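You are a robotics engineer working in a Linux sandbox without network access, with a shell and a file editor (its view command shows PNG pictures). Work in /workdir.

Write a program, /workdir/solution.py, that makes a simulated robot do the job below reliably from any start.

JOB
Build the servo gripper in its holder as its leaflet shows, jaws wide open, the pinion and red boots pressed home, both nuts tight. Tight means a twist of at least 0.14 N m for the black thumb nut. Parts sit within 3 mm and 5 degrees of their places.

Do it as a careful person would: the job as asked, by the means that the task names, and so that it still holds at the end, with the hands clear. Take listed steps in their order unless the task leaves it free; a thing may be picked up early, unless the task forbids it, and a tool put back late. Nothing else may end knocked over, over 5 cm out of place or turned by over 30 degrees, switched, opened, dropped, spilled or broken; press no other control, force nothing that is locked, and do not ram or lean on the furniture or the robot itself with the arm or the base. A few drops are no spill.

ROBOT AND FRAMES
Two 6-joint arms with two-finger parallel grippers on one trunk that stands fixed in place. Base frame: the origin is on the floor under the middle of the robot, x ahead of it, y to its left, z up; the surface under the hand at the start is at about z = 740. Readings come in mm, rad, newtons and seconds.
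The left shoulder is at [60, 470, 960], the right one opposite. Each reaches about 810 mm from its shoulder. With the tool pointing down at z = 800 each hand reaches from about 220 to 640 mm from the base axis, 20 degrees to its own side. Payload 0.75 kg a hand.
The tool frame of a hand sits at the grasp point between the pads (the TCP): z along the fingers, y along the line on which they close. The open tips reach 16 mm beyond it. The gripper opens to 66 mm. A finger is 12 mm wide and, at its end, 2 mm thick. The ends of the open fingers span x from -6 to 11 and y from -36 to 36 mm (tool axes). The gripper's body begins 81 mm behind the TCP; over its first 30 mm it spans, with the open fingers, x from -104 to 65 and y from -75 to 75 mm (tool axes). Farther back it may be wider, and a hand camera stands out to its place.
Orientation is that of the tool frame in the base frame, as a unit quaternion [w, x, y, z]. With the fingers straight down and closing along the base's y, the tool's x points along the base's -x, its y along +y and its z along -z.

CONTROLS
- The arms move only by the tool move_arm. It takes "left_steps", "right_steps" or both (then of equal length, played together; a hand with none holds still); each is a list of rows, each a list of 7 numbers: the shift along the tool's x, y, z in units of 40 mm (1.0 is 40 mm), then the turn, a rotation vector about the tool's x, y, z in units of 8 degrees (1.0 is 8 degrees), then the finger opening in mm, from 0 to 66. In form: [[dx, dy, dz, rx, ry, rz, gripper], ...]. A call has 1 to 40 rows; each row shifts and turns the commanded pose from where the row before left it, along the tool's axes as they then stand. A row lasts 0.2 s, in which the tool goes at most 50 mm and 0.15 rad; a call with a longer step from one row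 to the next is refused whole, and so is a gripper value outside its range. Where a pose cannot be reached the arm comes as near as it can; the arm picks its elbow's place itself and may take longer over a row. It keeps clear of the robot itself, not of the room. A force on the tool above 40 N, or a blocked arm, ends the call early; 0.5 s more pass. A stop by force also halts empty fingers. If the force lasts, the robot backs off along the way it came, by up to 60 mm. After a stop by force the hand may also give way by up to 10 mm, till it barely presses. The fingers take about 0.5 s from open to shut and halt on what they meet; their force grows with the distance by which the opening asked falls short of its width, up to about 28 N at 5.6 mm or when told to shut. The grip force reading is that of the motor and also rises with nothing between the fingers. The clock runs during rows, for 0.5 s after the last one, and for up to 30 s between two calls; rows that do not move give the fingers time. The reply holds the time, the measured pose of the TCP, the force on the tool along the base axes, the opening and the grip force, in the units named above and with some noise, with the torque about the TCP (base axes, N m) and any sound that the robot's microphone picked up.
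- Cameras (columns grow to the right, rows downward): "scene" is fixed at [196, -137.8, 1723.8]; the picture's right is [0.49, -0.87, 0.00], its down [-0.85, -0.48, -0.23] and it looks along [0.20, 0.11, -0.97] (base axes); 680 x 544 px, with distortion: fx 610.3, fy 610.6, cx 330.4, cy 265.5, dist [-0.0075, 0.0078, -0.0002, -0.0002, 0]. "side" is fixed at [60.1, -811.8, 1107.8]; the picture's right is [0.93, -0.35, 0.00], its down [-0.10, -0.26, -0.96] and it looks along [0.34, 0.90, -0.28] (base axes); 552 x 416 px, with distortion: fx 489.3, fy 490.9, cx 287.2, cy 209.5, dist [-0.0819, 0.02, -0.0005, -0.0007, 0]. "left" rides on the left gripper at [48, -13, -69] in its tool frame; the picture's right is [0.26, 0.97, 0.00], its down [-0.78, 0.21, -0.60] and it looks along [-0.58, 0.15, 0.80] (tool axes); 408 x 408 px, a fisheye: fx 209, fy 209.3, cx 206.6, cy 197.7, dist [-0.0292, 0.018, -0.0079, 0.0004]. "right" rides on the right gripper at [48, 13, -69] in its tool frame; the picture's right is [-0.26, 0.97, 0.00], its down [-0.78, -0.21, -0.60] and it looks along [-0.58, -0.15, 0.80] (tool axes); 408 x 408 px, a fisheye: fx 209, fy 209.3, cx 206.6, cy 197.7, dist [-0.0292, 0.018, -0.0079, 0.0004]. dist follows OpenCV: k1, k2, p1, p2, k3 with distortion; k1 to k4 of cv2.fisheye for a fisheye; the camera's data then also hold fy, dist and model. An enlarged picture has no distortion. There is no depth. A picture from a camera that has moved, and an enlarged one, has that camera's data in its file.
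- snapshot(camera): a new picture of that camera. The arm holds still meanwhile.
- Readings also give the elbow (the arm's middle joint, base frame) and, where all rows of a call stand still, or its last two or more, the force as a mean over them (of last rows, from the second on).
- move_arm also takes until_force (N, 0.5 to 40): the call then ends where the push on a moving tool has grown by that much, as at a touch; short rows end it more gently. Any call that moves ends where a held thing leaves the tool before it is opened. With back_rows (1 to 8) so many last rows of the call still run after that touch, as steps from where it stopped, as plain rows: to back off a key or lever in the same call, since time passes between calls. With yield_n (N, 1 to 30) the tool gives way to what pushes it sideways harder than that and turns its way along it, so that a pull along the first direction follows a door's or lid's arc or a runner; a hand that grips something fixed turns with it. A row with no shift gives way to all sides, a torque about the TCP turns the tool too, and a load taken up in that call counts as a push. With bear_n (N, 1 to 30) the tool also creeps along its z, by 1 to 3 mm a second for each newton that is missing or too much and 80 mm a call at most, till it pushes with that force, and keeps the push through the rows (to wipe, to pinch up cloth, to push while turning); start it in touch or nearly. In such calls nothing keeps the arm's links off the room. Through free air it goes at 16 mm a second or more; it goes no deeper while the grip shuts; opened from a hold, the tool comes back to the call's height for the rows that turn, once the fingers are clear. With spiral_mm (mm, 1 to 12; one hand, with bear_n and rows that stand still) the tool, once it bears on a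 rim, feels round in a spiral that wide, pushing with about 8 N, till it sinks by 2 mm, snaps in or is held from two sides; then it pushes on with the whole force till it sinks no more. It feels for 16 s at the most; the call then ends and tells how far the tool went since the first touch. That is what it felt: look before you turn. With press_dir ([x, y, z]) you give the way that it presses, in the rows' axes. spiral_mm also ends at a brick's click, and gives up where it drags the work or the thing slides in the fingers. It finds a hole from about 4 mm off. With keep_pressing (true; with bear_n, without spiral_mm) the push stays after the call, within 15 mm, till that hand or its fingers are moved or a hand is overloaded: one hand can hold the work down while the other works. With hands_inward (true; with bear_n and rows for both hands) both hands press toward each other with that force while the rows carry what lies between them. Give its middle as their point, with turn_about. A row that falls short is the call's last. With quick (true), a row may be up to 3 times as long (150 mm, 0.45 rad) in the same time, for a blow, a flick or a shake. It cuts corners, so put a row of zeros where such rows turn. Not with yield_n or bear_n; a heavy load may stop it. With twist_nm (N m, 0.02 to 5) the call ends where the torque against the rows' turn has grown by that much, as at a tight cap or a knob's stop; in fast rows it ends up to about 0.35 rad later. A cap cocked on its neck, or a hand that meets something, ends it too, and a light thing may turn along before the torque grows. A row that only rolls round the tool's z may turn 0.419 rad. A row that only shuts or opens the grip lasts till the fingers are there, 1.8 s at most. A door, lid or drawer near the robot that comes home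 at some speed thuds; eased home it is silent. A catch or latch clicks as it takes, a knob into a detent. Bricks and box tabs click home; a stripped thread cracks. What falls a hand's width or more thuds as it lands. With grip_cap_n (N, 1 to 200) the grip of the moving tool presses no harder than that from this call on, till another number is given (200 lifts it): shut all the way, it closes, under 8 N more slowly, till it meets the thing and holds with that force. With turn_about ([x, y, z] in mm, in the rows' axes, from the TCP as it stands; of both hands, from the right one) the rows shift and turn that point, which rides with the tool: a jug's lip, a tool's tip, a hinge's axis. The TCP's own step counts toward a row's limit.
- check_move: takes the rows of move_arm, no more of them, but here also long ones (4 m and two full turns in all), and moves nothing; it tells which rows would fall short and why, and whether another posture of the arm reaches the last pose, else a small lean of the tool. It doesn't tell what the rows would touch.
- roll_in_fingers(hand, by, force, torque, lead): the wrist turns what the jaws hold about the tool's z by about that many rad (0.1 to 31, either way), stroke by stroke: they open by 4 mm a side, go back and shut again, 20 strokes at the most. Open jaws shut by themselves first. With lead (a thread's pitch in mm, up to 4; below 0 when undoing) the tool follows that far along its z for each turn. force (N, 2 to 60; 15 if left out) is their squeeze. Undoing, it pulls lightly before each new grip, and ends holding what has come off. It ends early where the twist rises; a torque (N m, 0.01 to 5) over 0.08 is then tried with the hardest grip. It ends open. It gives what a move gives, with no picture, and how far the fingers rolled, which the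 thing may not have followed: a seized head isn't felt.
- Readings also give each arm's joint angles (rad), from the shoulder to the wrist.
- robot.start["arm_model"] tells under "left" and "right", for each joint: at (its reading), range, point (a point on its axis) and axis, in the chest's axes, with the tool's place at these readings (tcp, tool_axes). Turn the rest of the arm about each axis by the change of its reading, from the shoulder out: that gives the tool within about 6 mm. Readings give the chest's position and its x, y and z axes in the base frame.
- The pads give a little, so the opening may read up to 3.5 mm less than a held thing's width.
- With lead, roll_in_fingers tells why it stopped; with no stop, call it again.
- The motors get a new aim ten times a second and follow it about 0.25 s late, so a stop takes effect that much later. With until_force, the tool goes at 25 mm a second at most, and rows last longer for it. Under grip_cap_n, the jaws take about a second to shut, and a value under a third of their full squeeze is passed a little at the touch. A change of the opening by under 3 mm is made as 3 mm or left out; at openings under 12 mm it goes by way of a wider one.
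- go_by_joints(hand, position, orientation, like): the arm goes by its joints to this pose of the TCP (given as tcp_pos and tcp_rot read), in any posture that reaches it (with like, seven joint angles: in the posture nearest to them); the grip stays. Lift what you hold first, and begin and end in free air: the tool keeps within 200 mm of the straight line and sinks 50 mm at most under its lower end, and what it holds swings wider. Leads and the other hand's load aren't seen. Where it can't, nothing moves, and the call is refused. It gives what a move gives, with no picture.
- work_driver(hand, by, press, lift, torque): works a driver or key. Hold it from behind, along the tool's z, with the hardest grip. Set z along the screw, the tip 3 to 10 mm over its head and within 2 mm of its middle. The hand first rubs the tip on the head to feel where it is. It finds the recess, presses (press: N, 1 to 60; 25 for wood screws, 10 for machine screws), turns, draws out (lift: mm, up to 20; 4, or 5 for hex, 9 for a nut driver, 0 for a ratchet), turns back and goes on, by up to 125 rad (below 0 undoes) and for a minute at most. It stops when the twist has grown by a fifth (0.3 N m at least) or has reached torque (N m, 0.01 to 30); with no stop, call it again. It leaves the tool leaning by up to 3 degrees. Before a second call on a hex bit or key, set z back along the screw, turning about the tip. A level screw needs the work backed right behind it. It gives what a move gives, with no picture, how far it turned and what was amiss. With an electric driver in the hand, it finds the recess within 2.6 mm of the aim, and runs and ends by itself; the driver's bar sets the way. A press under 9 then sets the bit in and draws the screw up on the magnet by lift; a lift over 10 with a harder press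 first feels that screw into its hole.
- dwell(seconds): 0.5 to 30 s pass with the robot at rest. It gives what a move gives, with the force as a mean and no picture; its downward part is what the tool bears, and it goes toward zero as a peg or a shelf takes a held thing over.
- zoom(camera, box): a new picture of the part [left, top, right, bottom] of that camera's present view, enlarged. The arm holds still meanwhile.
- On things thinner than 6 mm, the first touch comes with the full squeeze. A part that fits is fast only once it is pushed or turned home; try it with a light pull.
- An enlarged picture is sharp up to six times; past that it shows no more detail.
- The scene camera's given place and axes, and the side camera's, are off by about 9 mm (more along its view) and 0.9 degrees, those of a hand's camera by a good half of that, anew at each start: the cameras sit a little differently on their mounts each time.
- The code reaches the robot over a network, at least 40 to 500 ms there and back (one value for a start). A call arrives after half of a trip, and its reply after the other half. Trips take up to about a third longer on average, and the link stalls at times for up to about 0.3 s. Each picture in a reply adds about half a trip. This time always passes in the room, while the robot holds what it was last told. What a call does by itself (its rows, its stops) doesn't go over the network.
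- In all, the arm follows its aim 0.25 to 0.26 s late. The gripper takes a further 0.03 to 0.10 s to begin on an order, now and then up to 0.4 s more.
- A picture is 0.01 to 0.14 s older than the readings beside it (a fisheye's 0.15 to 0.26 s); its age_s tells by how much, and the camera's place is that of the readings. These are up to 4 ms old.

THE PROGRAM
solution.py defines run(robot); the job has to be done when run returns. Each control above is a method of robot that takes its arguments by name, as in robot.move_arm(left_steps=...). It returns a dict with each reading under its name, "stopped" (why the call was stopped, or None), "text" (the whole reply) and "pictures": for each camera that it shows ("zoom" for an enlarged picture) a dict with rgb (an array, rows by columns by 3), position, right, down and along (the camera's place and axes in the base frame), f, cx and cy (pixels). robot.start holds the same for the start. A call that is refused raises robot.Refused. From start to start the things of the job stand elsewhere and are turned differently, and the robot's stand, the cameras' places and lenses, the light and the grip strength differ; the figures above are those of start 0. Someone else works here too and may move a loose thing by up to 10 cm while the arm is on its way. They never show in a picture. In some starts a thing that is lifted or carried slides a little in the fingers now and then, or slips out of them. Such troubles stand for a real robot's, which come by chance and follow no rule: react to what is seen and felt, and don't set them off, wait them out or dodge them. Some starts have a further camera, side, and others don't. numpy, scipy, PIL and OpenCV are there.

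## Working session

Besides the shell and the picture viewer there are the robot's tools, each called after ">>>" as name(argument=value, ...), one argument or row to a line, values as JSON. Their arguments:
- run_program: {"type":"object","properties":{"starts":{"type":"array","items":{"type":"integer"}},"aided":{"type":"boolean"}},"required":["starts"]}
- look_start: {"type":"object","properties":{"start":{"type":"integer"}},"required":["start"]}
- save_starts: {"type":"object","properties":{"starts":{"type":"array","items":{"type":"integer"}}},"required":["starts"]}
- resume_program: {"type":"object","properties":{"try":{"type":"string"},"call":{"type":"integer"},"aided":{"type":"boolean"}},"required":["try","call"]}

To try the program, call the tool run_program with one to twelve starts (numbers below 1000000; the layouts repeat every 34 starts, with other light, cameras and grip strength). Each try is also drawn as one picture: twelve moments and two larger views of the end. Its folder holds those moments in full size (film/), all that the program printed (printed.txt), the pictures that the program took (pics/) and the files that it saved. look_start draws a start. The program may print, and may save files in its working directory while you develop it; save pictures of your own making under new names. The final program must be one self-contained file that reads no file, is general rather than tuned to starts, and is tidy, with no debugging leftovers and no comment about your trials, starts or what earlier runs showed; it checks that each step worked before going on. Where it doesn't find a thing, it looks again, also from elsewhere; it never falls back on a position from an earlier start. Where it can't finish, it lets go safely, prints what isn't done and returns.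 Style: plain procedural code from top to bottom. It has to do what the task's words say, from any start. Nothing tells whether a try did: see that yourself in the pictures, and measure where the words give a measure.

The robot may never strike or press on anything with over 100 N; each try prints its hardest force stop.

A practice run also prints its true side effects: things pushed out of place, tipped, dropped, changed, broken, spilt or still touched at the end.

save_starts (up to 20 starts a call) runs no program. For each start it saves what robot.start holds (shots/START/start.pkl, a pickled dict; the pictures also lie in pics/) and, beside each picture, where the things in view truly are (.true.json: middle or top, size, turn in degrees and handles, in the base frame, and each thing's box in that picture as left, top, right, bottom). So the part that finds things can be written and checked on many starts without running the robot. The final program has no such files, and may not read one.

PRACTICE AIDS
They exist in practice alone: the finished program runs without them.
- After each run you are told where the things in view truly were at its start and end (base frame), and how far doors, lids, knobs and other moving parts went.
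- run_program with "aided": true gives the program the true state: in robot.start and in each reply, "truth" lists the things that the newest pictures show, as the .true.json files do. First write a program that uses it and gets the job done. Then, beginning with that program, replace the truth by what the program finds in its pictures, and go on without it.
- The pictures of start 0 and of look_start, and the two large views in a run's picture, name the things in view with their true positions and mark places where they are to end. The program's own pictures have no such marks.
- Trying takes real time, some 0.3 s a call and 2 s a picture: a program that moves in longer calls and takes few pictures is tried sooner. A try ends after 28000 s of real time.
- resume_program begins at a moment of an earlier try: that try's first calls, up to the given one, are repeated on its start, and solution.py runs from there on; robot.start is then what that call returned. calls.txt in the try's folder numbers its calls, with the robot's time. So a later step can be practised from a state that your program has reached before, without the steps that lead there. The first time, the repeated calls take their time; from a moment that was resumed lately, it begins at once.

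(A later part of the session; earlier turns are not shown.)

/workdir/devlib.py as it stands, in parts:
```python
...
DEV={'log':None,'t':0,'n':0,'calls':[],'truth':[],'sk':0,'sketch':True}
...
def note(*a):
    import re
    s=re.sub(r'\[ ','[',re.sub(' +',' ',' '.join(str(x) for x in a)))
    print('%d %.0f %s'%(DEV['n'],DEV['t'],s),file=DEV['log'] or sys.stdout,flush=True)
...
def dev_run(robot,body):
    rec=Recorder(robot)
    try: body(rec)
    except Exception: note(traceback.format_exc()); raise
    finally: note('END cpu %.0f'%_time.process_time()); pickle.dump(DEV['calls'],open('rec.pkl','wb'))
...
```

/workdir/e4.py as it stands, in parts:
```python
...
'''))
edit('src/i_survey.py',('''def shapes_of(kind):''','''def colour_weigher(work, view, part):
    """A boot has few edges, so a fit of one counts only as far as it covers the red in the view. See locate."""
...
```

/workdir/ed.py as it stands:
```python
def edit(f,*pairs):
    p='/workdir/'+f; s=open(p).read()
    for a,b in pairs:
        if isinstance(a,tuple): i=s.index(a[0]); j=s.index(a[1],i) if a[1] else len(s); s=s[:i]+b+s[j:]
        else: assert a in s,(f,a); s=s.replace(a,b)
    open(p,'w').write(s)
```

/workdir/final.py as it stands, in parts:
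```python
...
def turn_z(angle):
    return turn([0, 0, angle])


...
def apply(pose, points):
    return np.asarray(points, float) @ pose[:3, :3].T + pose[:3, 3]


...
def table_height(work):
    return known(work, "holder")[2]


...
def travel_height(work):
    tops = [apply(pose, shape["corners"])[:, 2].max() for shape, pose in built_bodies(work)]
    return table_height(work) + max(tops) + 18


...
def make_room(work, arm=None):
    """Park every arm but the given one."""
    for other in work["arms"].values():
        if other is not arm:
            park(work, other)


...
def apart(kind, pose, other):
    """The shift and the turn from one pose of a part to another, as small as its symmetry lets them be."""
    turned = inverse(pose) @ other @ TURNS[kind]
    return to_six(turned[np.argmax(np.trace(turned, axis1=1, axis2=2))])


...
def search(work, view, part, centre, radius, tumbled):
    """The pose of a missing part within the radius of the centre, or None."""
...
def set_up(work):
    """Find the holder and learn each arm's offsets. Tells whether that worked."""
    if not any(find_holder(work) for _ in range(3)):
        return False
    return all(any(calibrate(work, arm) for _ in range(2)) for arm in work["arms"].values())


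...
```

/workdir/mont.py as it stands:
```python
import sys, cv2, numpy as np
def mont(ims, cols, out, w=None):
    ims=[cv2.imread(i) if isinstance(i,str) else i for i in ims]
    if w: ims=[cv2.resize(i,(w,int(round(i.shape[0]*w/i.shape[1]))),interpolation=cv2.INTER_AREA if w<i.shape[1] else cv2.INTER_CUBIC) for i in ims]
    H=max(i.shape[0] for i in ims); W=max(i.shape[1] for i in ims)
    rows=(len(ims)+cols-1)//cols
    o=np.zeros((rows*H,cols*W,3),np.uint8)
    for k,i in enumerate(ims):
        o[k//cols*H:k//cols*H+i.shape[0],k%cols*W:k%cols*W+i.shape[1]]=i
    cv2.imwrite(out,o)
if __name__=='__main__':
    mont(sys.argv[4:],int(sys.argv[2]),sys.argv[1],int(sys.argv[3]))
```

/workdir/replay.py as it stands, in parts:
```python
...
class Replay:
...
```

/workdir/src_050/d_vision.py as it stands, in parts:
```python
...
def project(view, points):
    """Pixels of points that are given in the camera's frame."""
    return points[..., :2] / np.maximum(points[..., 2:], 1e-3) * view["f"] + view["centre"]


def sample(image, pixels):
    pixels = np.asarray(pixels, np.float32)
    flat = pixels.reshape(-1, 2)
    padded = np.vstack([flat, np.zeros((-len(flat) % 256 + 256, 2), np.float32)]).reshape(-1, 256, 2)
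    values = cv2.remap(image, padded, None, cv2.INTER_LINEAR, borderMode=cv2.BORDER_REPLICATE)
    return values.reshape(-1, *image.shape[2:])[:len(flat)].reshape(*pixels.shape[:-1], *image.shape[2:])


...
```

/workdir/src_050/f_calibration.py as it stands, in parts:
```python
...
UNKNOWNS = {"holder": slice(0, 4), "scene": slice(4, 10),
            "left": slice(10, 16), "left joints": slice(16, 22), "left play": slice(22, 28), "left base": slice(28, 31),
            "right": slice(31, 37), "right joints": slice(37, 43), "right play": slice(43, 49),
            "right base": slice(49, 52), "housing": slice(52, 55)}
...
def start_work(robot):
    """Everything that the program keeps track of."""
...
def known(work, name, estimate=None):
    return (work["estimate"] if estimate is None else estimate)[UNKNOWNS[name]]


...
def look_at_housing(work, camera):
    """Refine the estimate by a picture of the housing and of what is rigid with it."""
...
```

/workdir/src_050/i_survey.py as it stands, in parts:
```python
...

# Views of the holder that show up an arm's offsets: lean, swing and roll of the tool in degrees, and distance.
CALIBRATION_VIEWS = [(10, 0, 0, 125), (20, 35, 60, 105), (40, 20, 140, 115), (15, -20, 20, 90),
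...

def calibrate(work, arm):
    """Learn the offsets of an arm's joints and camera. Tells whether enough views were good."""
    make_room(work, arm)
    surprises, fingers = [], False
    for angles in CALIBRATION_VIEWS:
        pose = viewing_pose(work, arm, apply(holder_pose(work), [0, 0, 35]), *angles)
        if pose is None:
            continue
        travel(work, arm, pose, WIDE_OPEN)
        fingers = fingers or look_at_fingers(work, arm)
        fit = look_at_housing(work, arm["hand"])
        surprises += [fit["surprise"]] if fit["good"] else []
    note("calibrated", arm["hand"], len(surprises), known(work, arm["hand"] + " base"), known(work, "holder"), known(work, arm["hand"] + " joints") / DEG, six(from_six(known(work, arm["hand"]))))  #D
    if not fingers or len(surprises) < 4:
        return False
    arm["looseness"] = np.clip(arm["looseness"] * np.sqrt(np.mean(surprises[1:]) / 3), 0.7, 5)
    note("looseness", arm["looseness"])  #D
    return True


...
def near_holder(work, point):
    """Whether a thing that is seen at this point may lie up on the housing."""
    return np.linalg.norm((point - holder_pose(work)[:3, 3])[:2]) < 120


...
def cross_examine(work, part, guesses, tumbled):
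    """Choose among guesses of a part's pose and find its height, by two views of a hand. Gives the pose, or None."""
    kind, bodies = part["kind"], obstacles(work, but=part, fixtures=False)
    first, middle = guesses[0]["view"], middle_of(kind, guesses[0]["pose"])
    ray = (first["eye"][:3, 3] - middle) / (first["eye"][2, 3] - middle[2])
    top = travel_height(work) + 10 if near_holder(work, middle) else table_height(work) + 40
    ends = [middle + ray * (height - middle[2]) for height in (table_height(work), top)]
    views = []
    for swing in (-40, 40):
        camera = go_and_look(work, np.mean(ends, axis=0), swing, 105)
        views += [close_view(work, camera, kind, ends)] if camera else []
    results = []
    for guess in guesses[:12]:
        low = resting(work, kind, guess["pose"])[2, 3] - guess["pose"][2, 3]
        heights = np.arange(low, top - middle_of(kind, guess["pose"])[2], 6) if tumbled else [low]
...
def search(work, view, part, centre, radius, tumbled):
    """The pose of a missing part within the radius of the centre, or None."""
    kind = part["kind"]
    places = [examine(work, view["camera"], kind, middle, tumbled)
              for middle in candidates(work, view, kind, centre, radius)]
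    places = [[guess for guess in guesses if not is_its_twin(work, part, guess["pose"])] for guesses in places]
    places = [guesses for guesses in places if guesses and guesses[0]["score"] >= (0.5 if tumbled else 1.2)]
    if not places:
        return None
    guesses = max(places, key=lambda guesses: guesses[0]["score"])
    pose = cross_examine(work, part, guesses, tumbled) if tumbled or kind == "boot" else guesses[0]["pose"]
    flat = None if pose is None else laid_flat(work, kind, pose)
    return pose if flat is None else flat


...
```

```bash
cd /workdir && sed -n 71,228p src/f_calibration.py; python3 mont.py v/a.png 3 500 runs/051_start385/dbg/0004_* runs/051_start385/dbg/0005_* runs/051_start385/dbg/0008_* runs/051_start385/dbg/0012_* runs/051_start385/dbg/0022_* runs/051_start385/dbg/0028_*
```

```text
def holder_pose(work, estimate=None):
    """The housing's frame: where the holder is, and how the housing has slid in it."""
    x, y, z, yaw = known(work, "holder", estimate) + np.insert(known(work, "housing", estimate), 2, 0)
    return shift(x, y, z) @ turn_z(yaw)


def table_height(work):
    return known(work, "holder")[2]


def joint_errors(work, arm, estimate=None):
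    return known(work, arm["hand"] + " joints", estimate) + known(work, arm["hand"] + " play", estimate)


def true_joints(work, arm):
    return arm["joints"] + joint_errors(work, arm)


def fade(work, name, kept, play):
    """Keep only a share of what was learnt about something that has this much play."""
    which = UNKNOWNS[name]
    work["estimate"][which] *= kept
    work["doubt"][which] *= kept
    work["doubt"][:, which] *= kept
    work["doubt"][which, which] += (1 - kept ** 2) * np.diag(play) ** 2


def loosen(work, arm, joints):
    """What was learnt about the play in an arm's joints fades as they move to these angles."""
    kept = np.exp(-np.linalg.norm(joints - arm["looked from"]) / 0.4)
    fade(work, arm["hand"] + " play", kept, JOINT_PLAY * arm["looseness"])
    arm["looked from"] = joints


def true_tool(work, arm):
    return tool_pose(arm, true_joints(work, arm))


def true_mount(work, arm, estimate=None):
    return arm["mount"] @ from_six(known(work, arm["hand"], estimate))


def true_camera(work, view, estimate=None):
    """The true pose of the camera that took a view."""
    name = view["camera"]
    if name not in HANDS:
        return view["pose"] @ from_six(known(work, name, estimate))
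    arm = work["arms"][name]
    tool = tool_pose(arm, view["joints"] + joint_errors(work, arm, estimate))
    return shift(known(work, name + " base", estimate) - arm["base"]) @ tool @ true_mount(work, arm, estimate)


def take_view(work, camera, points=None, margin=8.0):
    """An enlarged picture that holds the given points of the room, or all that the camera sees."""
    lens, arm = work["lenses"][camera], work["arms"].get(camera)
    view = {"camera": camera, "pose": lens["pose"], "joints": arm["joints"] if arm else None}
    border = 60 if arm else 0
    low, high = np.array([border, border]), np.array(lens["size"]) - border
    if points is not None:
        points = apply(inverse(true_camera(work, view)), points)
        sideways = np.linalg.norm(points[:, :2], axis=1, keepdims=True) + 1e-9
        angle = np.arctan2(sideways, points[:, 2:])
        pixels = points[:, :2] / sideways * lens["f"] * (angle if arm else np.tan(np.minimum(angle, 1.4)))
        pixels = np.clip(pixels + lens["centre"], low, high)
        half = np.maximum(np.ptp(pixels, axis=0) / 2 + margin * lens["f"] / np.linalg.norm(points, axis=1).mean(), 34)
        middle = np.clip((pixels.min(axis=0) + pixels.max(axis=0)) / 2, low + 34, high - 34)
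        low, high = np.maximum(middle - half, low), np.minimum(middle + half, high)
    picture = work["robot"].zoom(camera=camera, box=[int(v) for v in (*low, *high)])["pictures"]["zoom"]
    view.update(make_view(picture), pose=camera_pose(picture))
    if arm:
        loosen(work, arm, arm["joints"])
    return view


def placed(pose, bodies):
    return [(shape, pose @ own) for shape, own in bodies]


def refine(work, view, bodies, pose_for, play, screens=(), least=0.4):
    """Fit bodies whose pose before the camera follows from the estimate, and learn from the fit."""
    estimate, doubt = work["estimate"], work["doubt"]
    pose = pose_for(estimate)
    back = inverse(pose)
    slopes = np.column_stack([to_six(back @ pose_for(estimate + step)) / 1e-4 for step in np.eye(len(estimate)) * 1e-4])
    expected = slopes @ doubt @ slopes.T + play
    radius = 2.5 * np.sqrt(np.trace(expected[:3, :3]))
    count = int(np.clip(4 * radius, 6, 90))
    guesses = np.random.default_rng(0).multivariate_normal(np.zeros(6), 2 * (expected + expected.T) / 2, count)
    starts = [np.eye(4)] + [pose @ from_six(guess) @ back for guess in guesses]
    fit = locate(view, placed(pose, bodies), pose, expected, screens, starts, 1.4 * radius, 1 + count // 12)
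    fit["surprise"], fit["seen"] = fit["six"] @ np.linalg.solve(expected, fit["six"]), fit["motion"] @ pose
    fit["good"] = fit["found"] > least and fit["count"] > 25 and fit["surprise"] < (45 if fit["found"] > 0.5 else 14)
    note("refine", view["camera"], "found %.2f n %d surprise %.1f" % (fit["found"], fit["count"], fit["surprise"]), six(from_six(fit["six"])))  #D
    sketch(view, "refine", placed(fit["motion"] @ pose, bodies), screens)  #D
    if fit["good"]:
        gain, information = doubt @ slopes.T, fit["information"]
        work["estimate"] = estimate + gain @ np.linalg.solve(expected, fit["six"])
        doubt = doubt - gain @ information @ np.linalg.solve(np.eye(6) + expected @ information, gain.T)
        work["doubt"] = (doubt + doubt.T) / 2
        for hand, arm in work["arms"].items():
            base = known(work, hand + " base").copy()
            arm.update(shoulder=arm["shoulder"] + base - arm["base"], base=base)
    return fit


def hand_screens(work, view, load=True):
    """The fingers, and what they hold, in the frame of their own camera."""
    arm = work["arms"].get(view["camera"])
    if arm is None:
        return []
    tool = inverse(true_mount(work, arm))
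    screens = finger_bodies(tool, arm["opening"])
    if load and arm["holds"]:
        screens.append((SHAPES[arm["holds"]["kind"]], tool @ arm["in hand"]))
    return screens


def look_at_fingers(work, arm):
    """Learn how the hand's camera sits, from the open fingers."""
    bodies = finger_bodies(np.eye(4), arm["opening"])
    tips = [[x, side * 45, z] for side in SIDES for x, z in ((12, 16), (-8, -8))]
    view = take_view(work, arm["hand"], apply(true_tool(work, arm), tips), margin=10)
    return refine(work, view, bodies, lambda estimate: inverse(true_mount(work, arm, estimate)),
                  spread(0.4, 0.3))["good"]


def built_bodies(work, but=None):
    """The holder, the housing and the parts that are built in, in the housing's frame."""
    return [(SHAPES["holder"], np.eye(4)), (SHAPES["housing"], np.eye(4))] + [
        (SHAPES[part["kind"]], part["seat"]) for part in work["parts"] if part["state"] == "built" and part is not but]


def loose_bodies(work, but=None):
    return [(SHAPES[part["kind"]], part["pose"]) for part in work["parts"]
            if part["state"] == "loose" and part["pose"] is not None and part is not but]


def housing_touched(work):
    """The housing may have slid in its holder."""
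    work["touched"] = True
    fade(work, "housing", 0.7, HOUSING_PLAY)


def look_at_housing(work, camera):
    """Refine the estimate by a picture of the housing and of what is rigid with it."""
    rigid = ["housing", "plate", "cover"] + ([] if work["touched"] else ["holder"])
    is_rigid = [any(shape is SHAPES[kind] for kind in rigid) for shape, _ in built_bodies(work)]
    bodies = list(itertools.compress(built_bodies(work), is_rigid))
    others = list(itertools.compress(built_bodies(work), np.logical_not(is_rigid)))
    unsure = np.diag(work["doubt"])[UNKNOWNS[camera + " joints"]].max() > (1.8 * DEG) ** 2 if camera in HANDS else True
    corners = np.vstack([apply(holder_pose(work) @ pose, shape["corners"]) for shape, pose in bodies])
    view = take_view(work, camera, corners, 25 if unsure else 6)
    screens = placed(inverse(true_camera(work, view)), placed(holder_pose(work), others) + loose_bodies(work))
    return refine(work, view, bodies,
                  lambda estimate: inverse(true_camera(work, view, estimate)) @ holder_pose(work, estimate),
                  ARM_PLAY, screens + hand_screens(work, view))
```

View /workdir/v/a.png

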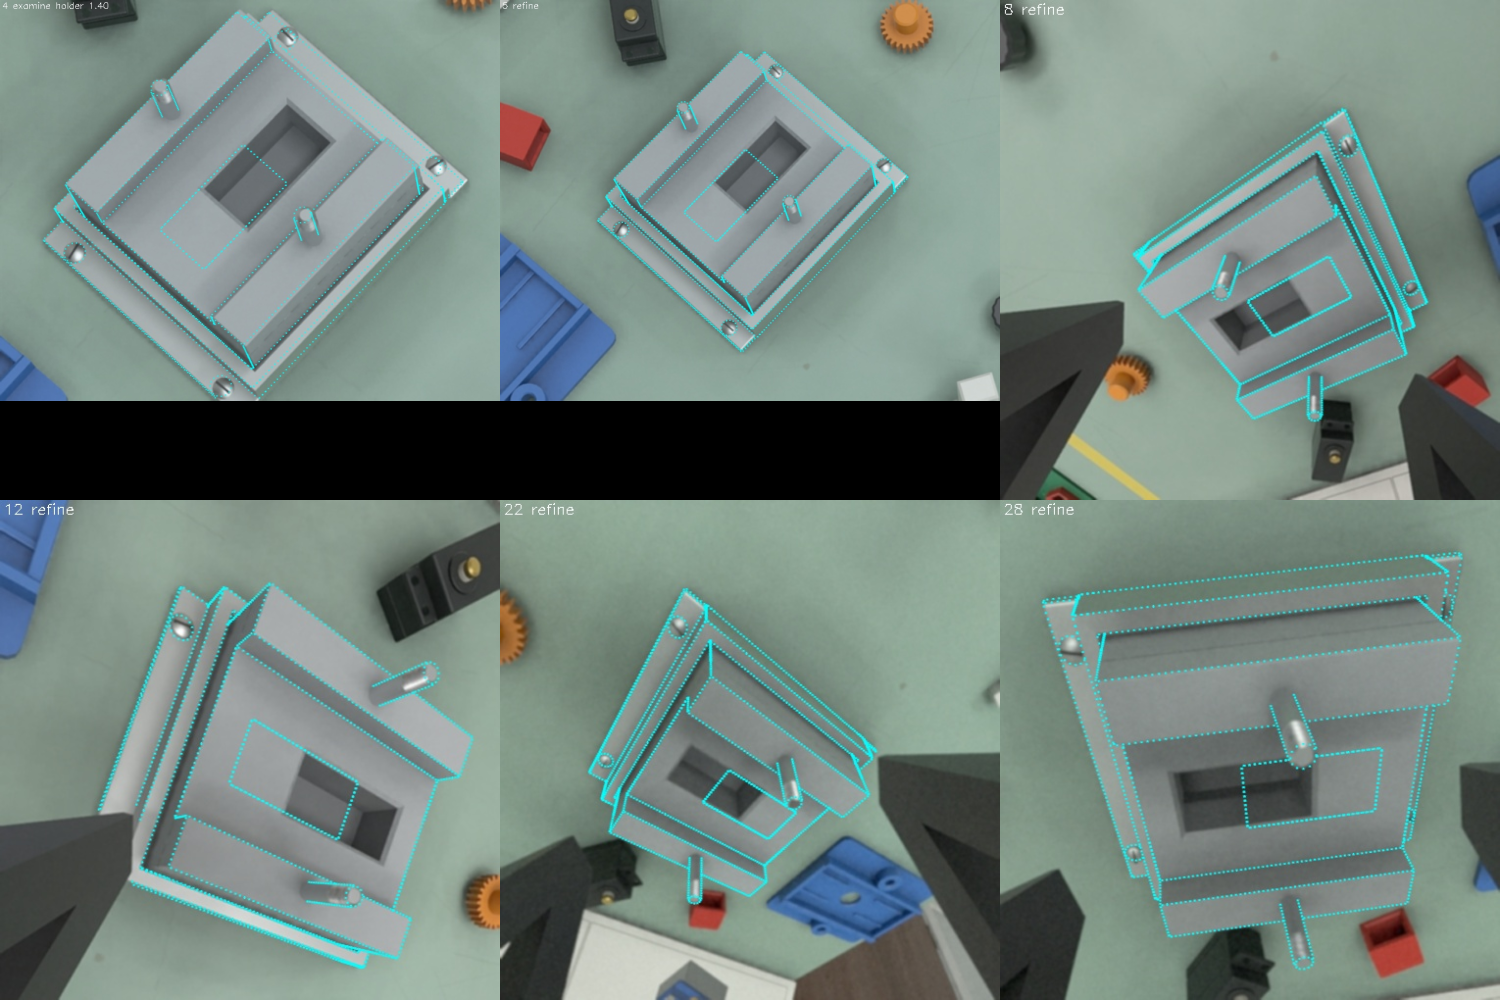

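```bash
cd /workdir && grep -n "def sample" -A8 src/d_vision.py; grep -n "def make_view" -A14 src/d_vision.py; cat > /tmp/e.py <<'E'
from ed import edit
edit('src/f_calibration.py',
('''    fit["surprise"], fit["seen"] = fit["six"] @ np.linalg.solve(expected, fit["six"]), fit["motion"] @ pose
''','''    fit.update(surprise=fit["six"] @ np.linalg.solve(expected, fit["six"]), seen=fit["motion"] @ pose, view=view)
'''))
edit('src/i_survey.py',
('''def calibrate(work, arm):
    """Learn the offsets of an arm's joints and camera. Tells whether enough views were good."""
    make_room(work, arm)
    surprises, fingers = [], False
''','''def pocket_shade(fit):
    """How much darker the empty housing shows where its pocket is thought to be than at its other end."""
    points = [[x, y, 32.7] for x in (15, 19, 23, 27) for y in (-6, -2, 2, 6)]
    pixels = [project(fit["view"], apply(fit["seen"] @ turn_z(angle), points)) for angle in (0, np.pi)]
    pocket, other_end = sample(fit["view"]["rgb"].mean(axis=2), np.array(pixels)).mean(axis=1)
    return (other_end - pocket) / (other_end + pocket + 1)


def calibrate(work, arm):
    """Learn the offsets of an arm's joints and camera. Tells whether enough views were good.

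    These close views also settle which way round the housing stands.
    """
    make_room(work, arm)
    fits, fingers = [], False
'''),
('''        fit = look_at_housing(work, arm["hand"])
        surprises += [fit["surprise"]] if fit["good"] else []
    note("calibrated", arm["hand"], len(surprises),''','''        fits.append(look_at_housing(work, arm["hand"]))
    fits = [fit for fit in fits if fit["good"]]
    note("pocket", np.array([pocket_shade(fit) for fit in fits]))  #D
    note("calibrated", arm["hand"], len(fits),'''),
('''    if not fingers or len(surprises) < 4:
        return False
    arm["looseness"] = np.clip(arm["looseness"] * np.sqrt(np.mean(surprises[1:]) / 3), 0.7, 5)
''','''    if not fingers or len(fits) < 4:
        return False
    if np.median([pocket_shade(fit) for fit in fits]) < 0:
        work["estimate"][UNKNOWNS["holder"]] += [0, 0, 0, np.pi]
    arm["looseness"] = np.clip(arm["looseness"] * np.sqrt(np.mean([fit["surprise"] for fit in fits[1:]]) / 3), 0.7, 5)
'''))
E
PYTHONPATH=. python3 /tmp/e.py; cat > t105.py <<'E'
from replay import *
import base,io
for run in sys.argv[1:]:
    R=Replay(run); os.makedirs('/tmp/rp'+run,exist_ok=True); os.chdir('/tmp/rp'+run)
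    def body(robot):
        work=base.start_work(robot); work['parts']=[]
        base.set_up(work); base.note('pocket yaw',known(work,'holder')[3]/DEG)
    DEV['n']=0
    try: dev_run(R,body)
    except Exception as e: print('ended',repr(e)[:100],R.i)
    print(run,[l.split('pocket')[1].strip() for l in open('log.txt') if 'pocket' in l],flush=True)
E
ls runs | grep -E "^05[01]" > /tmp/l; (head -12 /tmp/l | xargs python3 t105.py) & (tail -12 /tmp/l | xargs python3 t105.py); wait
```

```text
23:def sample(image, pixels):
24-    pixels = np.asarray(pixels, np.float32)
25-    flat = pixels.reshape(-1, 2)
26-    padded = np.vstack([flat, np.zeros((-len(flat) % 256 + 256, 2), np.float32)]).reshape(-1, 256, 2)
27-    values = cv2.remap(image, padded, None, cv2.INTER_LINEAR, borderMode=cv2.BORDER_REPLICATE)
28-    return values.reshape(-1, *image.shape[2:])[:len(flat)].reshape(*pixels.shape[:-1], *image.shape[2:])
29-
30-
31-def in_picture(view, points, margin=3):
5:def make_view(picture):
6-    """An enlarged picture with its lens and its colour gradients."""
7-    rgb = cv2.GaussianBlur(np.asarray(picture["rgb"], np.float32), (0, 0), 0.8)
8-    red, green, blue = np.moveaxis(rgb, 2, 0)
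9-    tones = np.dstack([(red + green + blue) / 3, (red - green) * 0.9, (red + green - 2 * blue) * 0.5])
10-    level = cv2.GaussianBlur(tones[..., 0], (0, 0), 7)[..., None] + 25
11-    gradients = np.dstack([cv2.Sobel(tones, cv2.CV_32F, 1, 0), cv2.Sobel(tones, cv2.CV_32F, 0, 1)]) / (8 * level)
12-    grain = float(np.median(np.linalg.norm(gradients[::3, ::3], axis=2)))
13-    return {"rgb": rgb, "gradients": gradients, "faint": 0.003 + 1.5 * grain,
14-            "f": picture["f"], "centre": np.array([picture["cx"], picture["cy"]]),
15-            "size": np.array(rgb.shape[1::-1])}
16-
17-
18-def project(view, points):
19-    """Pixels of points that are given in the camera's frame."""
051_start357 ['[0.51 0.5 0.57 0.55 0.52 0.41]', '[0.48 0.4 0.34 0.52 0.41 0.42]', 'yaw -89.7309925740222']
050_start322 ['[0.58 0.5 0.58 0.6 0.57 0.41]', '[0.46 0.43 0.38 0.49 0.43 0.38]', 'yaw -89.9477469364461']
051_start376 ['[0.56 0.55 0.58 0.58 0.54 0.4 ]', '[0.45 0.4 0.34 0.54 0.4 0.4 ]', 'yaw -90.06975244132497']
050_start341 ['[0.52 0.53 0.58 0.59 0.54 0.41]', '[0.41 0.4 0.36 0.48 0.4 0.37]', 'yaw -90.06234999806392']
051_start378 ['[0.51 0.54 0.56 0.58 0.54 0.38]', '[0.5 0.42 0.35 0.54 0.42 0.37]', 'yaw -90.06354275155248']
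050_start343 ['[0.47 0.52 0.56 0.55 0.52 0.36]', '[0.46 0.42 0.35 0.48 0.47 0.41]', 'yaw -90.23552986527977']
051_start381 ['[0.55 0.51 0.6 0.61 0.58 0.42]', '[0.45 0.41 0.4 0.49 0.4 0.43]', 'yaw -90.19185391659867']
050_start345 ['[0.49 0.51 0.57 0.56 0.53 0.38]', '[0.45 0.37 0.33 0.44 0.45 0.39]', 'yaw -90.58152944466494']
050_start346 ['[0.55 0.53 0.56 0.58 0.53 0.39]', '[0.41 0.39 0.34 0.55 0.39 0.43]', 'yaw -90.13864564701227']
051_start383 ['[0.52 0.54 0.56 0.59 0.55 0.42]', '[0.44 0.4 0.35 0.53 0.4 0.41]', 'yaw -90.7091854317224']
051_start385 ['[-0.53 -0.53 -0.55 -0.58 -0.54 -0.39]', '[0.47 0.41 0.34 0.51 0.42 0.4 ]', 'yaw 269.88353605707186']
050_start348 ['[0.52 0.51 0.56 0.57 0.52 0.38]', '[0.47 0.39 0.33 0.51 0.41 0.44]', 'yaw -90.10984346732114']
051_start387 ['[0.57 0.55 0.58 0.61 0.56 0.4 ]', '[0.48 0.4 0.39 0.5 0.38 0.38]', 'yaw -89.92389078083714']
050_start350 ['[0.54 0.52 0.54 0.57 0.53 0.4 ]', '[0.46 0.4 0.36 0.49 0.43 0.44]', 'yaw -89.86448283273727']
051_start391 ['[0.55 0.53 0.57 0.57 0.54 0.39]', '[0.46 0.38 0.32 0.51 0.41 0.36]', 'yaw -90.20833223632087']
050_start352 ['[0.58 0.55 0.58 0.6 0.55 0.41]', '[0.44 0.39 0.36 0.53 0.38 0.38]', 'yaw -90.04444293373821']
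051_start395 ['[0.5 0.54 0.54 0.59 0.54 0.39]', '[0.53 0.4 0.34 0.54 0.41 0.4 ]', 'yaw -89.87449616048933']
050_start354 ['[0.54 0.53 0.58 0.58 0.53 0.36]', '[0.46 0.4 0.32 0.49 0.46 0.45]', 'yaw -89.76500477099485']
051_start397 ['[0.56 0.51 0.56 0.58 0.54 0.41]', '[0.48 0.4 0.35 0.51 0.44 0.44]', 'yaw -90.09293028820603']
050_start355 ['[0.53 0.51 0.56 0.57 0.52 0.43]', '[0.5 0.42 0.4 0.51 0.4 0.45]', 'yaw -89.81775054531327']
051_start399 ['[0.51 0.52 0.56 0.57 0.53 0.39]', '[0.48 0.38 0.33 0.55 0.45 0.41]', 'yaw -89.77777536708454']
050_start357 ['[0.5 0.5 0.57 0.55 0.52 0.41]', '[0.48 0.4 0.33 0.52 0.4 0.41]', 'yaw -89.71533778673525']
051_start402 ['[0.5 0.51 0.58 0.57 0.52 0.41]', '[0.49 0.41 0.37 0.51 0.4 0.45]', 'yaw -90.44198601209209']
050_start358 ['[0.39 0.38 0.59 0.58 0.53 0.41]', '[0.47 0.4 0.38 0.5 0.37 0.44]', 'yaw -90.63455489682543']
```

```bash
cd /workdir && cat > t106.py <<'E'
import glob,re,sys,numpy as np,collections
M=collections.defaultdict(list)
for d in sorted(glob.glob('runs/0[345]*_start*')):
    try: L=open(d+'/log.txt').read().split('\n')
    except: continue
    if int(d[5:8])<37: continue
    for l in L:
        m=re.match(r'(\d+) \d+ examine (\w+) False (.*)',l)
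        if m and int(m.group(1))<70:
            g=re.findall(r"\('([\d.]+)', array\(\[(.*?)\]\)\)",m.group(3))
            if g and float(g[0][0])>=1.1: M[m.group(2)].append((float(g[0][0]),float(g[0][0])-float(g[1][0]) if len(g)>1 else 9,d[5:]))
            elif g: M[m.group(2)+' other'].append((float(g[0][0]),9,d[5:]))
for k,v in sorted(M.items()):
    a=np.array([x[:2] for x in v])
    print(k,len(v),'score min %.2f p5 %.2f med %.2f max %.2f'%(a[:,0].min(),np.percentile(a[:,0],5),np.median(a[:,0]),a[:,0].max()),'margin min',np.sort(a[:,1])[:6].round(2),'med %.2f'%np.median(a[:,1]))
E
python3 t106.py; grep -h "SURVEY" runs/04[59]*/log.txt runs/05*/log.txt | python3 -c "
import sys,re,collections,numpy as np
M=collections.defaultdict(list)
for l in sys.stdin:
    m=re.search(r'SURVEY (\w+) \[(.*)\] (\S+)',l)
    if m: M[m.group(1)].append([*map(float,m.group(2).split()),float(m.group(3))])
    else: print(l.strip())
for k,v in M.items(): print(k,len(v),np.abs(v).max(0))
"
```

```text
boot 240 score min 1.69 p5 1.73 med 1.93 max 2.13 margin min [0.   0.   0.01 0.01 0.01 0.02] med 0.23
cover 80 score min 1.87 p5 1.91 med 2.04 max 2.15 margin min [1.12 1.13 1.14 1.16 1.17 1.19] med 1.29
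cover other 1 score min 0.59 p5 0.59 med 0.59 max 0.59 margin min [9.] med 9.00
holder 80 score min 1.32 p5 1.41 med 1.66 max 2.00 margin min [0.01 0.06 0.06 0.06 0.06 0.06] med 0.11
nut 238 score min 1.49 p5 1.55 med 1.78 max 2.04 margin min [9. 9. 9. 9. 9. 9.] med 9.00
nut other 124 score min 0.42 p5 0.51 med 0.75 max 0.90 margin min [9. 9. 9. 9. 9. 9.] med 9.00
pinion 80 score min 1.40 p5 1.64 med 1.82 max 1.91 margin min [9. 9. 9. 9. 9. 9.] med 9.00
plate 80 score min 1.85 p5 1.89 med 1.94 max 2.05 margin min [1.08 1.12 1.13 1.13 1.13 1.13] med 1.26
rack 241 score min 1.25 p5 1.56 med 1.75 max 1.93 margin min [0.6  0.63 0.69 0.69 0.7  0.71] med 1.19
rack other 111 score min 0.44 p5 0.56 med 0.73 max 0.93 margin min [9. 9. 9. 9. 9. 9.] med 9.00
servo 80 score min 1.43 p5 1.64 med 1.81 max 1.93 margin min [0.1  0.13 0.13 0.15 0.15 0.16] med 0.24
servo other 63 score min 0.06 p5 0.53 med 0.73 max 1.01 margin min [9. 9. 9. 9. 9. 9.] med 9.00
servo 32 [6.4 7.9 1.8 2.7]
plate 32 [7.7 8.4 1.5 0.7]
pinion 32 [6.8 8.8 1.5 0.9]
rack 64 [6.6 7.7 1.5 1.1]
cover 32 [6.2 8.  1.5 0.7]
nut 64 [6.5 8.1 1.5 7. ]
boot 64 [  6.6   8.5   1.6 179.4]
```

```bash
cd /workdir && grep -E "SURVEY boot .* -?1[0-9][0-9]\.[0-9]$" runs/0[345]*/log.txt | tail; cat > t107.py <<'E'
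import glob,re,sys,numpy as np,collections
out=[]
for d in sorted(glob.glob('runs/0[45]*_start*')):
    try: L=open(d+'/log.txt').read().split('\n')
    except: continue
    for i,l in enumerate(L):
        m=re.match(r'(\d+) \d+ cross boot (\d) (.*)',l)
        if m and int(m.group(1))<70:
            g=[float(x) for x in re.findall(r"\('([\d.-]+)', array",m.group(3))]
            q=[float(x) for x in re.findall(r"'([\d.-]+)'",L[i+1])] if 'quarters' in L[i+1] else [0]*4
            out.append((round(g[0]-g[1],2),round(q[0]-q[2],2),g[0],d[5:],m.group(1),m.group(2)))
out.sort()
print(len(out)); [print(o) for o in out[:12]]; print(np.percentile([o[0] for o in out],[10,50,90]))
E
python3 t107.py; grep -n "def boot_shape" -A10 src/c_models.py
```

```text
runs/051_start376/log.txt:64 117 SURVEY boot [3. 1.8 -0.8] -179.4
136
(0.01, 0.06, 3.66, '051_start376', '64', '2')
(0.01, 0.12, 3.41, '044_start60', '59', '2')
(0.05, -0.08, 3.6, '046_start298', '60', '2')
(0.05, 0.13, 3.45, '045_start60', '61', '2')
(0.06, 0.13, 3.41, '051_start395', '62', '2')
(0.06, 0.14, 3.43, '046_start60', '61', '2')
(0.06, 0.14, 3.43, '048_start60', '59', '2')
(0.12, 0.21, 3.61, '046_start196', '59', '2')
(0.13, 0.22, 3.6, '048_start196', '59', '2')
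(0.15, 0.23, 3.5, '044_start162', '60', '2')
(0.15, 0.24, 3.62, '045_start196', '59', '2')
(0.16, 0.19, 3.46, '045_start63', '64', '2')
[0.175 0.565 0.965]
80:def boot_shape():
81-    x, y = 9.25, 11.25
82-    mouth, seam = outline(rectangle(1.7 - x, x - 1.7, 1.7 - y, y - 1.7), 0), outline(rectangle(-x, x, -y, y), 20.8)
83-    return make_shape([block(-x, x, -y, y, 0, 23.7)], [mouth, seam])
84-
85-
86-def finger_shape(side):
87-    """One finger of the shut gripper, in the tool frame."""
88-    mirror = np.array([1, side, 1])
89-    tip = np.array([[-0.9, 0, 16], [9.3, 0, 16], [9.3, 0.1, 16], [-0.9, 0.1, 16]])
90-    middle = np.array([[-14.4, 3.7, -22], [16.3, 3.7, -22], [16.3, 19.4, -22], [-14.4, 19.4, -22]])
```

```bash
cd /workdir && ls runs/051_start376/dbg | grep -E "boot" | head -12; python3 mont.py v/a.png 6 280 $(ls runs/051_start376/dbg/*cross_boot* | head -6) $(ls runs/051_start395/dbg/*cross_boot* | head -6) $(ls runs/045_start60/dbg/*cross_boot* | head -6); grep -E "boot" runs/051_start376/log.txt | grep -E "plan|FAILED|on the post|cross|STEP" | cut -c1-210
```

```text
0053_035_examine_boot_1.97.jpg
0054_036_examine_boot_2.03.jpg
0058_037_cross_boot_3.95.jpg
0058_038_cross_boot_3.95.jpg
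0058_039_cross_boot_3.95.jpg
0060_040_examine_boot_1.93.jpg
0064_041_cross_boot_3.66.jpg
0064_042_cross_boot_3.66.jpg
0064_043_cross_boot_3.66.jpg
0973_253_examine_boot_2.01.jpg
0977_254_cross_boot_3.75.jpg
0977_255_cross_boot_3.75.jpg
58 103 cross boot 2 [('3.95', array([283.6, 15.8, 748.9, 85.8, -57.2, 85.9])), ('3.30', array([292.9, -6. , 748.7, -52. , -78.8, -52.3])), ('2.55', array([278.2, 0.2, 748. , -116.1, -28.2, -118.4]))] [([287.0, 
64 117 cross boot 2 [('3.66', array([413.5, 75.7, 749.7, 7.4, -90.7, 7.7])), ('3.65', array([390. , 71.9, 749.5, -122. , -10.3, -123. ])), ('2.82', array([404.8, 60.6, 744.9, -62. , -74.4, -62.6]))] [([287.0, 3
760 1191 plan boot part 0.0 seat 0.3 direct 2.5 best 2.5 right build at [0. 0. 15.] z [-0.87 0. -0.5 ] x [0.5 0. -0.87] None
760 1191 plan boot part 0.0 seat 0.3 direct 2.7 best 2.7 left build at [0. 0. 15.] z [-0.82 0. -0.57] x [-0.57 0. 0.82] None
816 1264 STEP boot [([485.0, -46.0, 831.0], -90.0, 0, [819.0, 843.0]), ([399.0, 72.0, 749.0], -171.0, 90, [740.0, 759.0])] []
820 1264 plan boot part 0.0 seat 0.4 direct 2.5 best 2.5 left build at [0. 0. 15.] z [-0.87 0. -0.5 ] x [0.5 0. -0.87] None
955 1446 BUILD FAILED boot held [([485.0, -45.0, 831.0], -89.0, 0, [819.0, 843.0]), ([487.0, 35.0, 854.0], 90.0, 177, [842.0, 867.0])]
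977 1484 cross boot 2 [('3.75', array([304.7, -44.9, 764.4, -89.8, 155.5, 1.2])), ('3.48', array([304.7, -44.7, 741. , 0.8, -0.5, 60. ])), ('3.21', array([314.5, -51.5, 754.3, 52.1, -91. , -90.4]))] [([485.0, -
980 1492 plan boot part 0.0 seat 0.4 direct inf best 11.0 left move at [2. 0. 13.] z [0.77 0. 0.64] x [-0.64 0. 0.77] (1, array([405.3, 110.9, 750.1, 23.5, -87.8, 23.5]))
1009 1537 plan boot part 0.0 seat 0.4 direct 2.5 best 2.5 right build at [0. 0. 15.] z [0.77 0. -0.64] x [0.64 0. 0.77] None
1068 1620 STEP boot [([485.0, -44.0, 831.0], -90.0, 0, [819.0, 843.0]), ([485.0, 36.0, 831.0], -90.0, 0, [819.0, 843.0])] []
```

View /workdir/v/a.png

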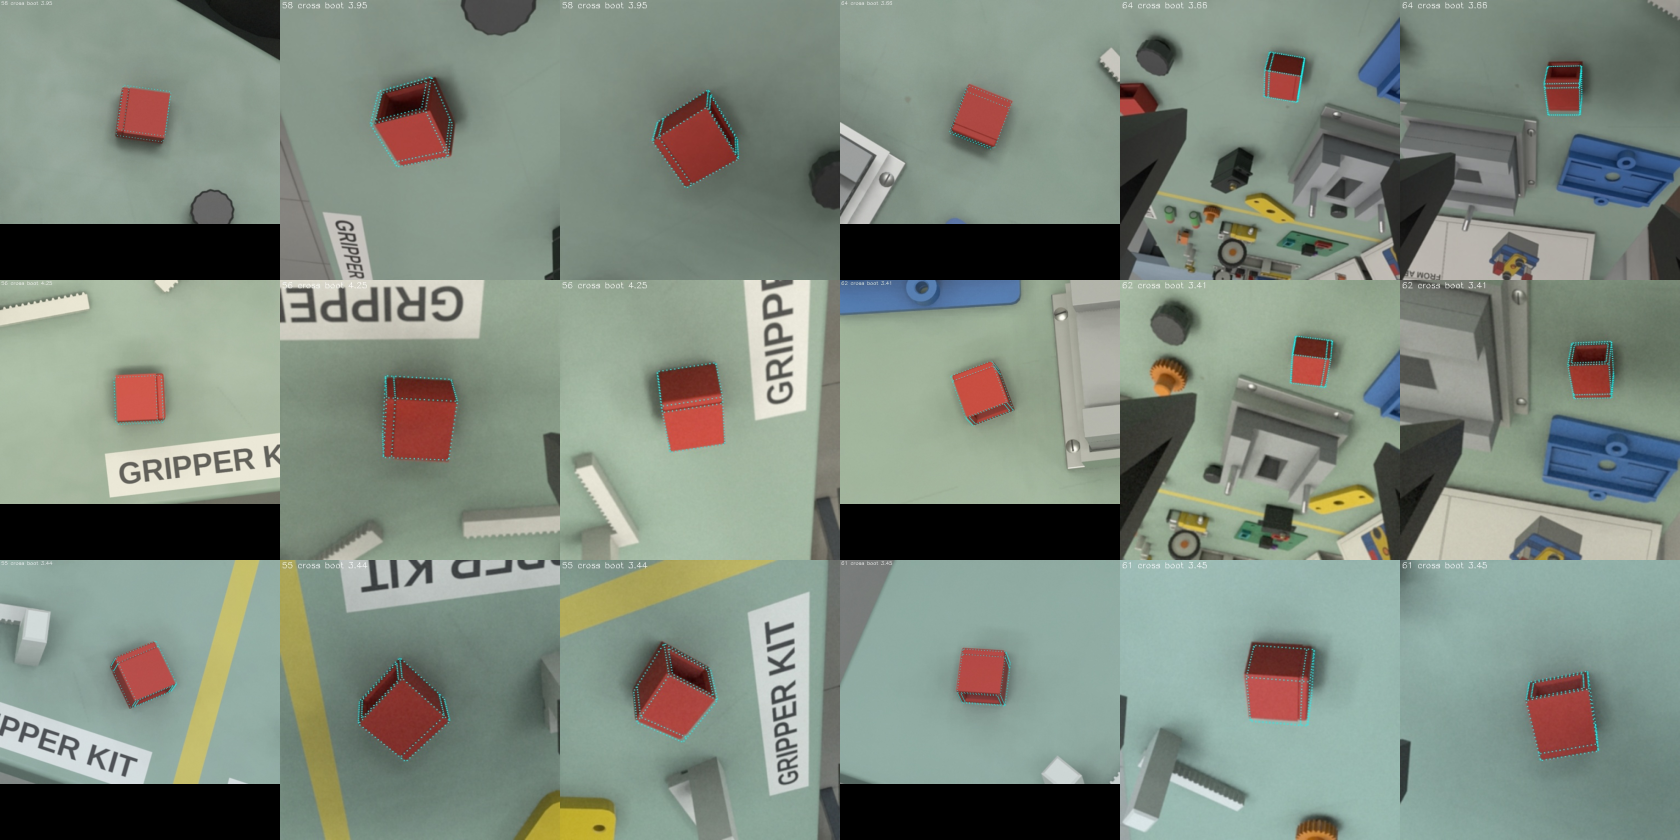

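```bash
cd /workdir && cat > /tmp/e.py <<'E'
from ed import edit
edit('src/i_survey.py',
('''    top = travel_height(work) + 10 if near_holder(work, middle) else table_height(work) + 40
''','''    top = travel_height(work) + 10 if tumbled and near_holder(work, middle) else table_height(work) + 20 + 20 * tumbled
'''),
('''    pose = cross_examine(work, part, guesses, tumbled) if tumbled or kind == "boot" else guesses[0]["pose"]
''','''    pose = cross_examine(work, part, guesses, tumbled) if tumbled or kind in ENDS_ALIKE else guesses[0]["pose"]
'''),
('''# Views of the holder that show up''','''# The kinds whose ends only a close look tells apart.
ENDS_ALIKE = ("servo", "boot")

# Views of the holder that show up'''))
E
PYTHONPATH=. python3 /tmp/e.py; python3 build.py && python3 lint.py; cp dev_solution.py solution.py; python3 -c "print([(s,s%34) for s in (385,410,409,411,413,414,416,418,420,422,423,424)])"
```

```text
2880 lines; over 120: 0
unused top []
[(385, 11), (410, 2), (409, 1), (411, 3), (413, 5), (414, 6), (416, 8), (418, 10), (420, 12), (422, 14), (423, 15), (424, 16)]
```

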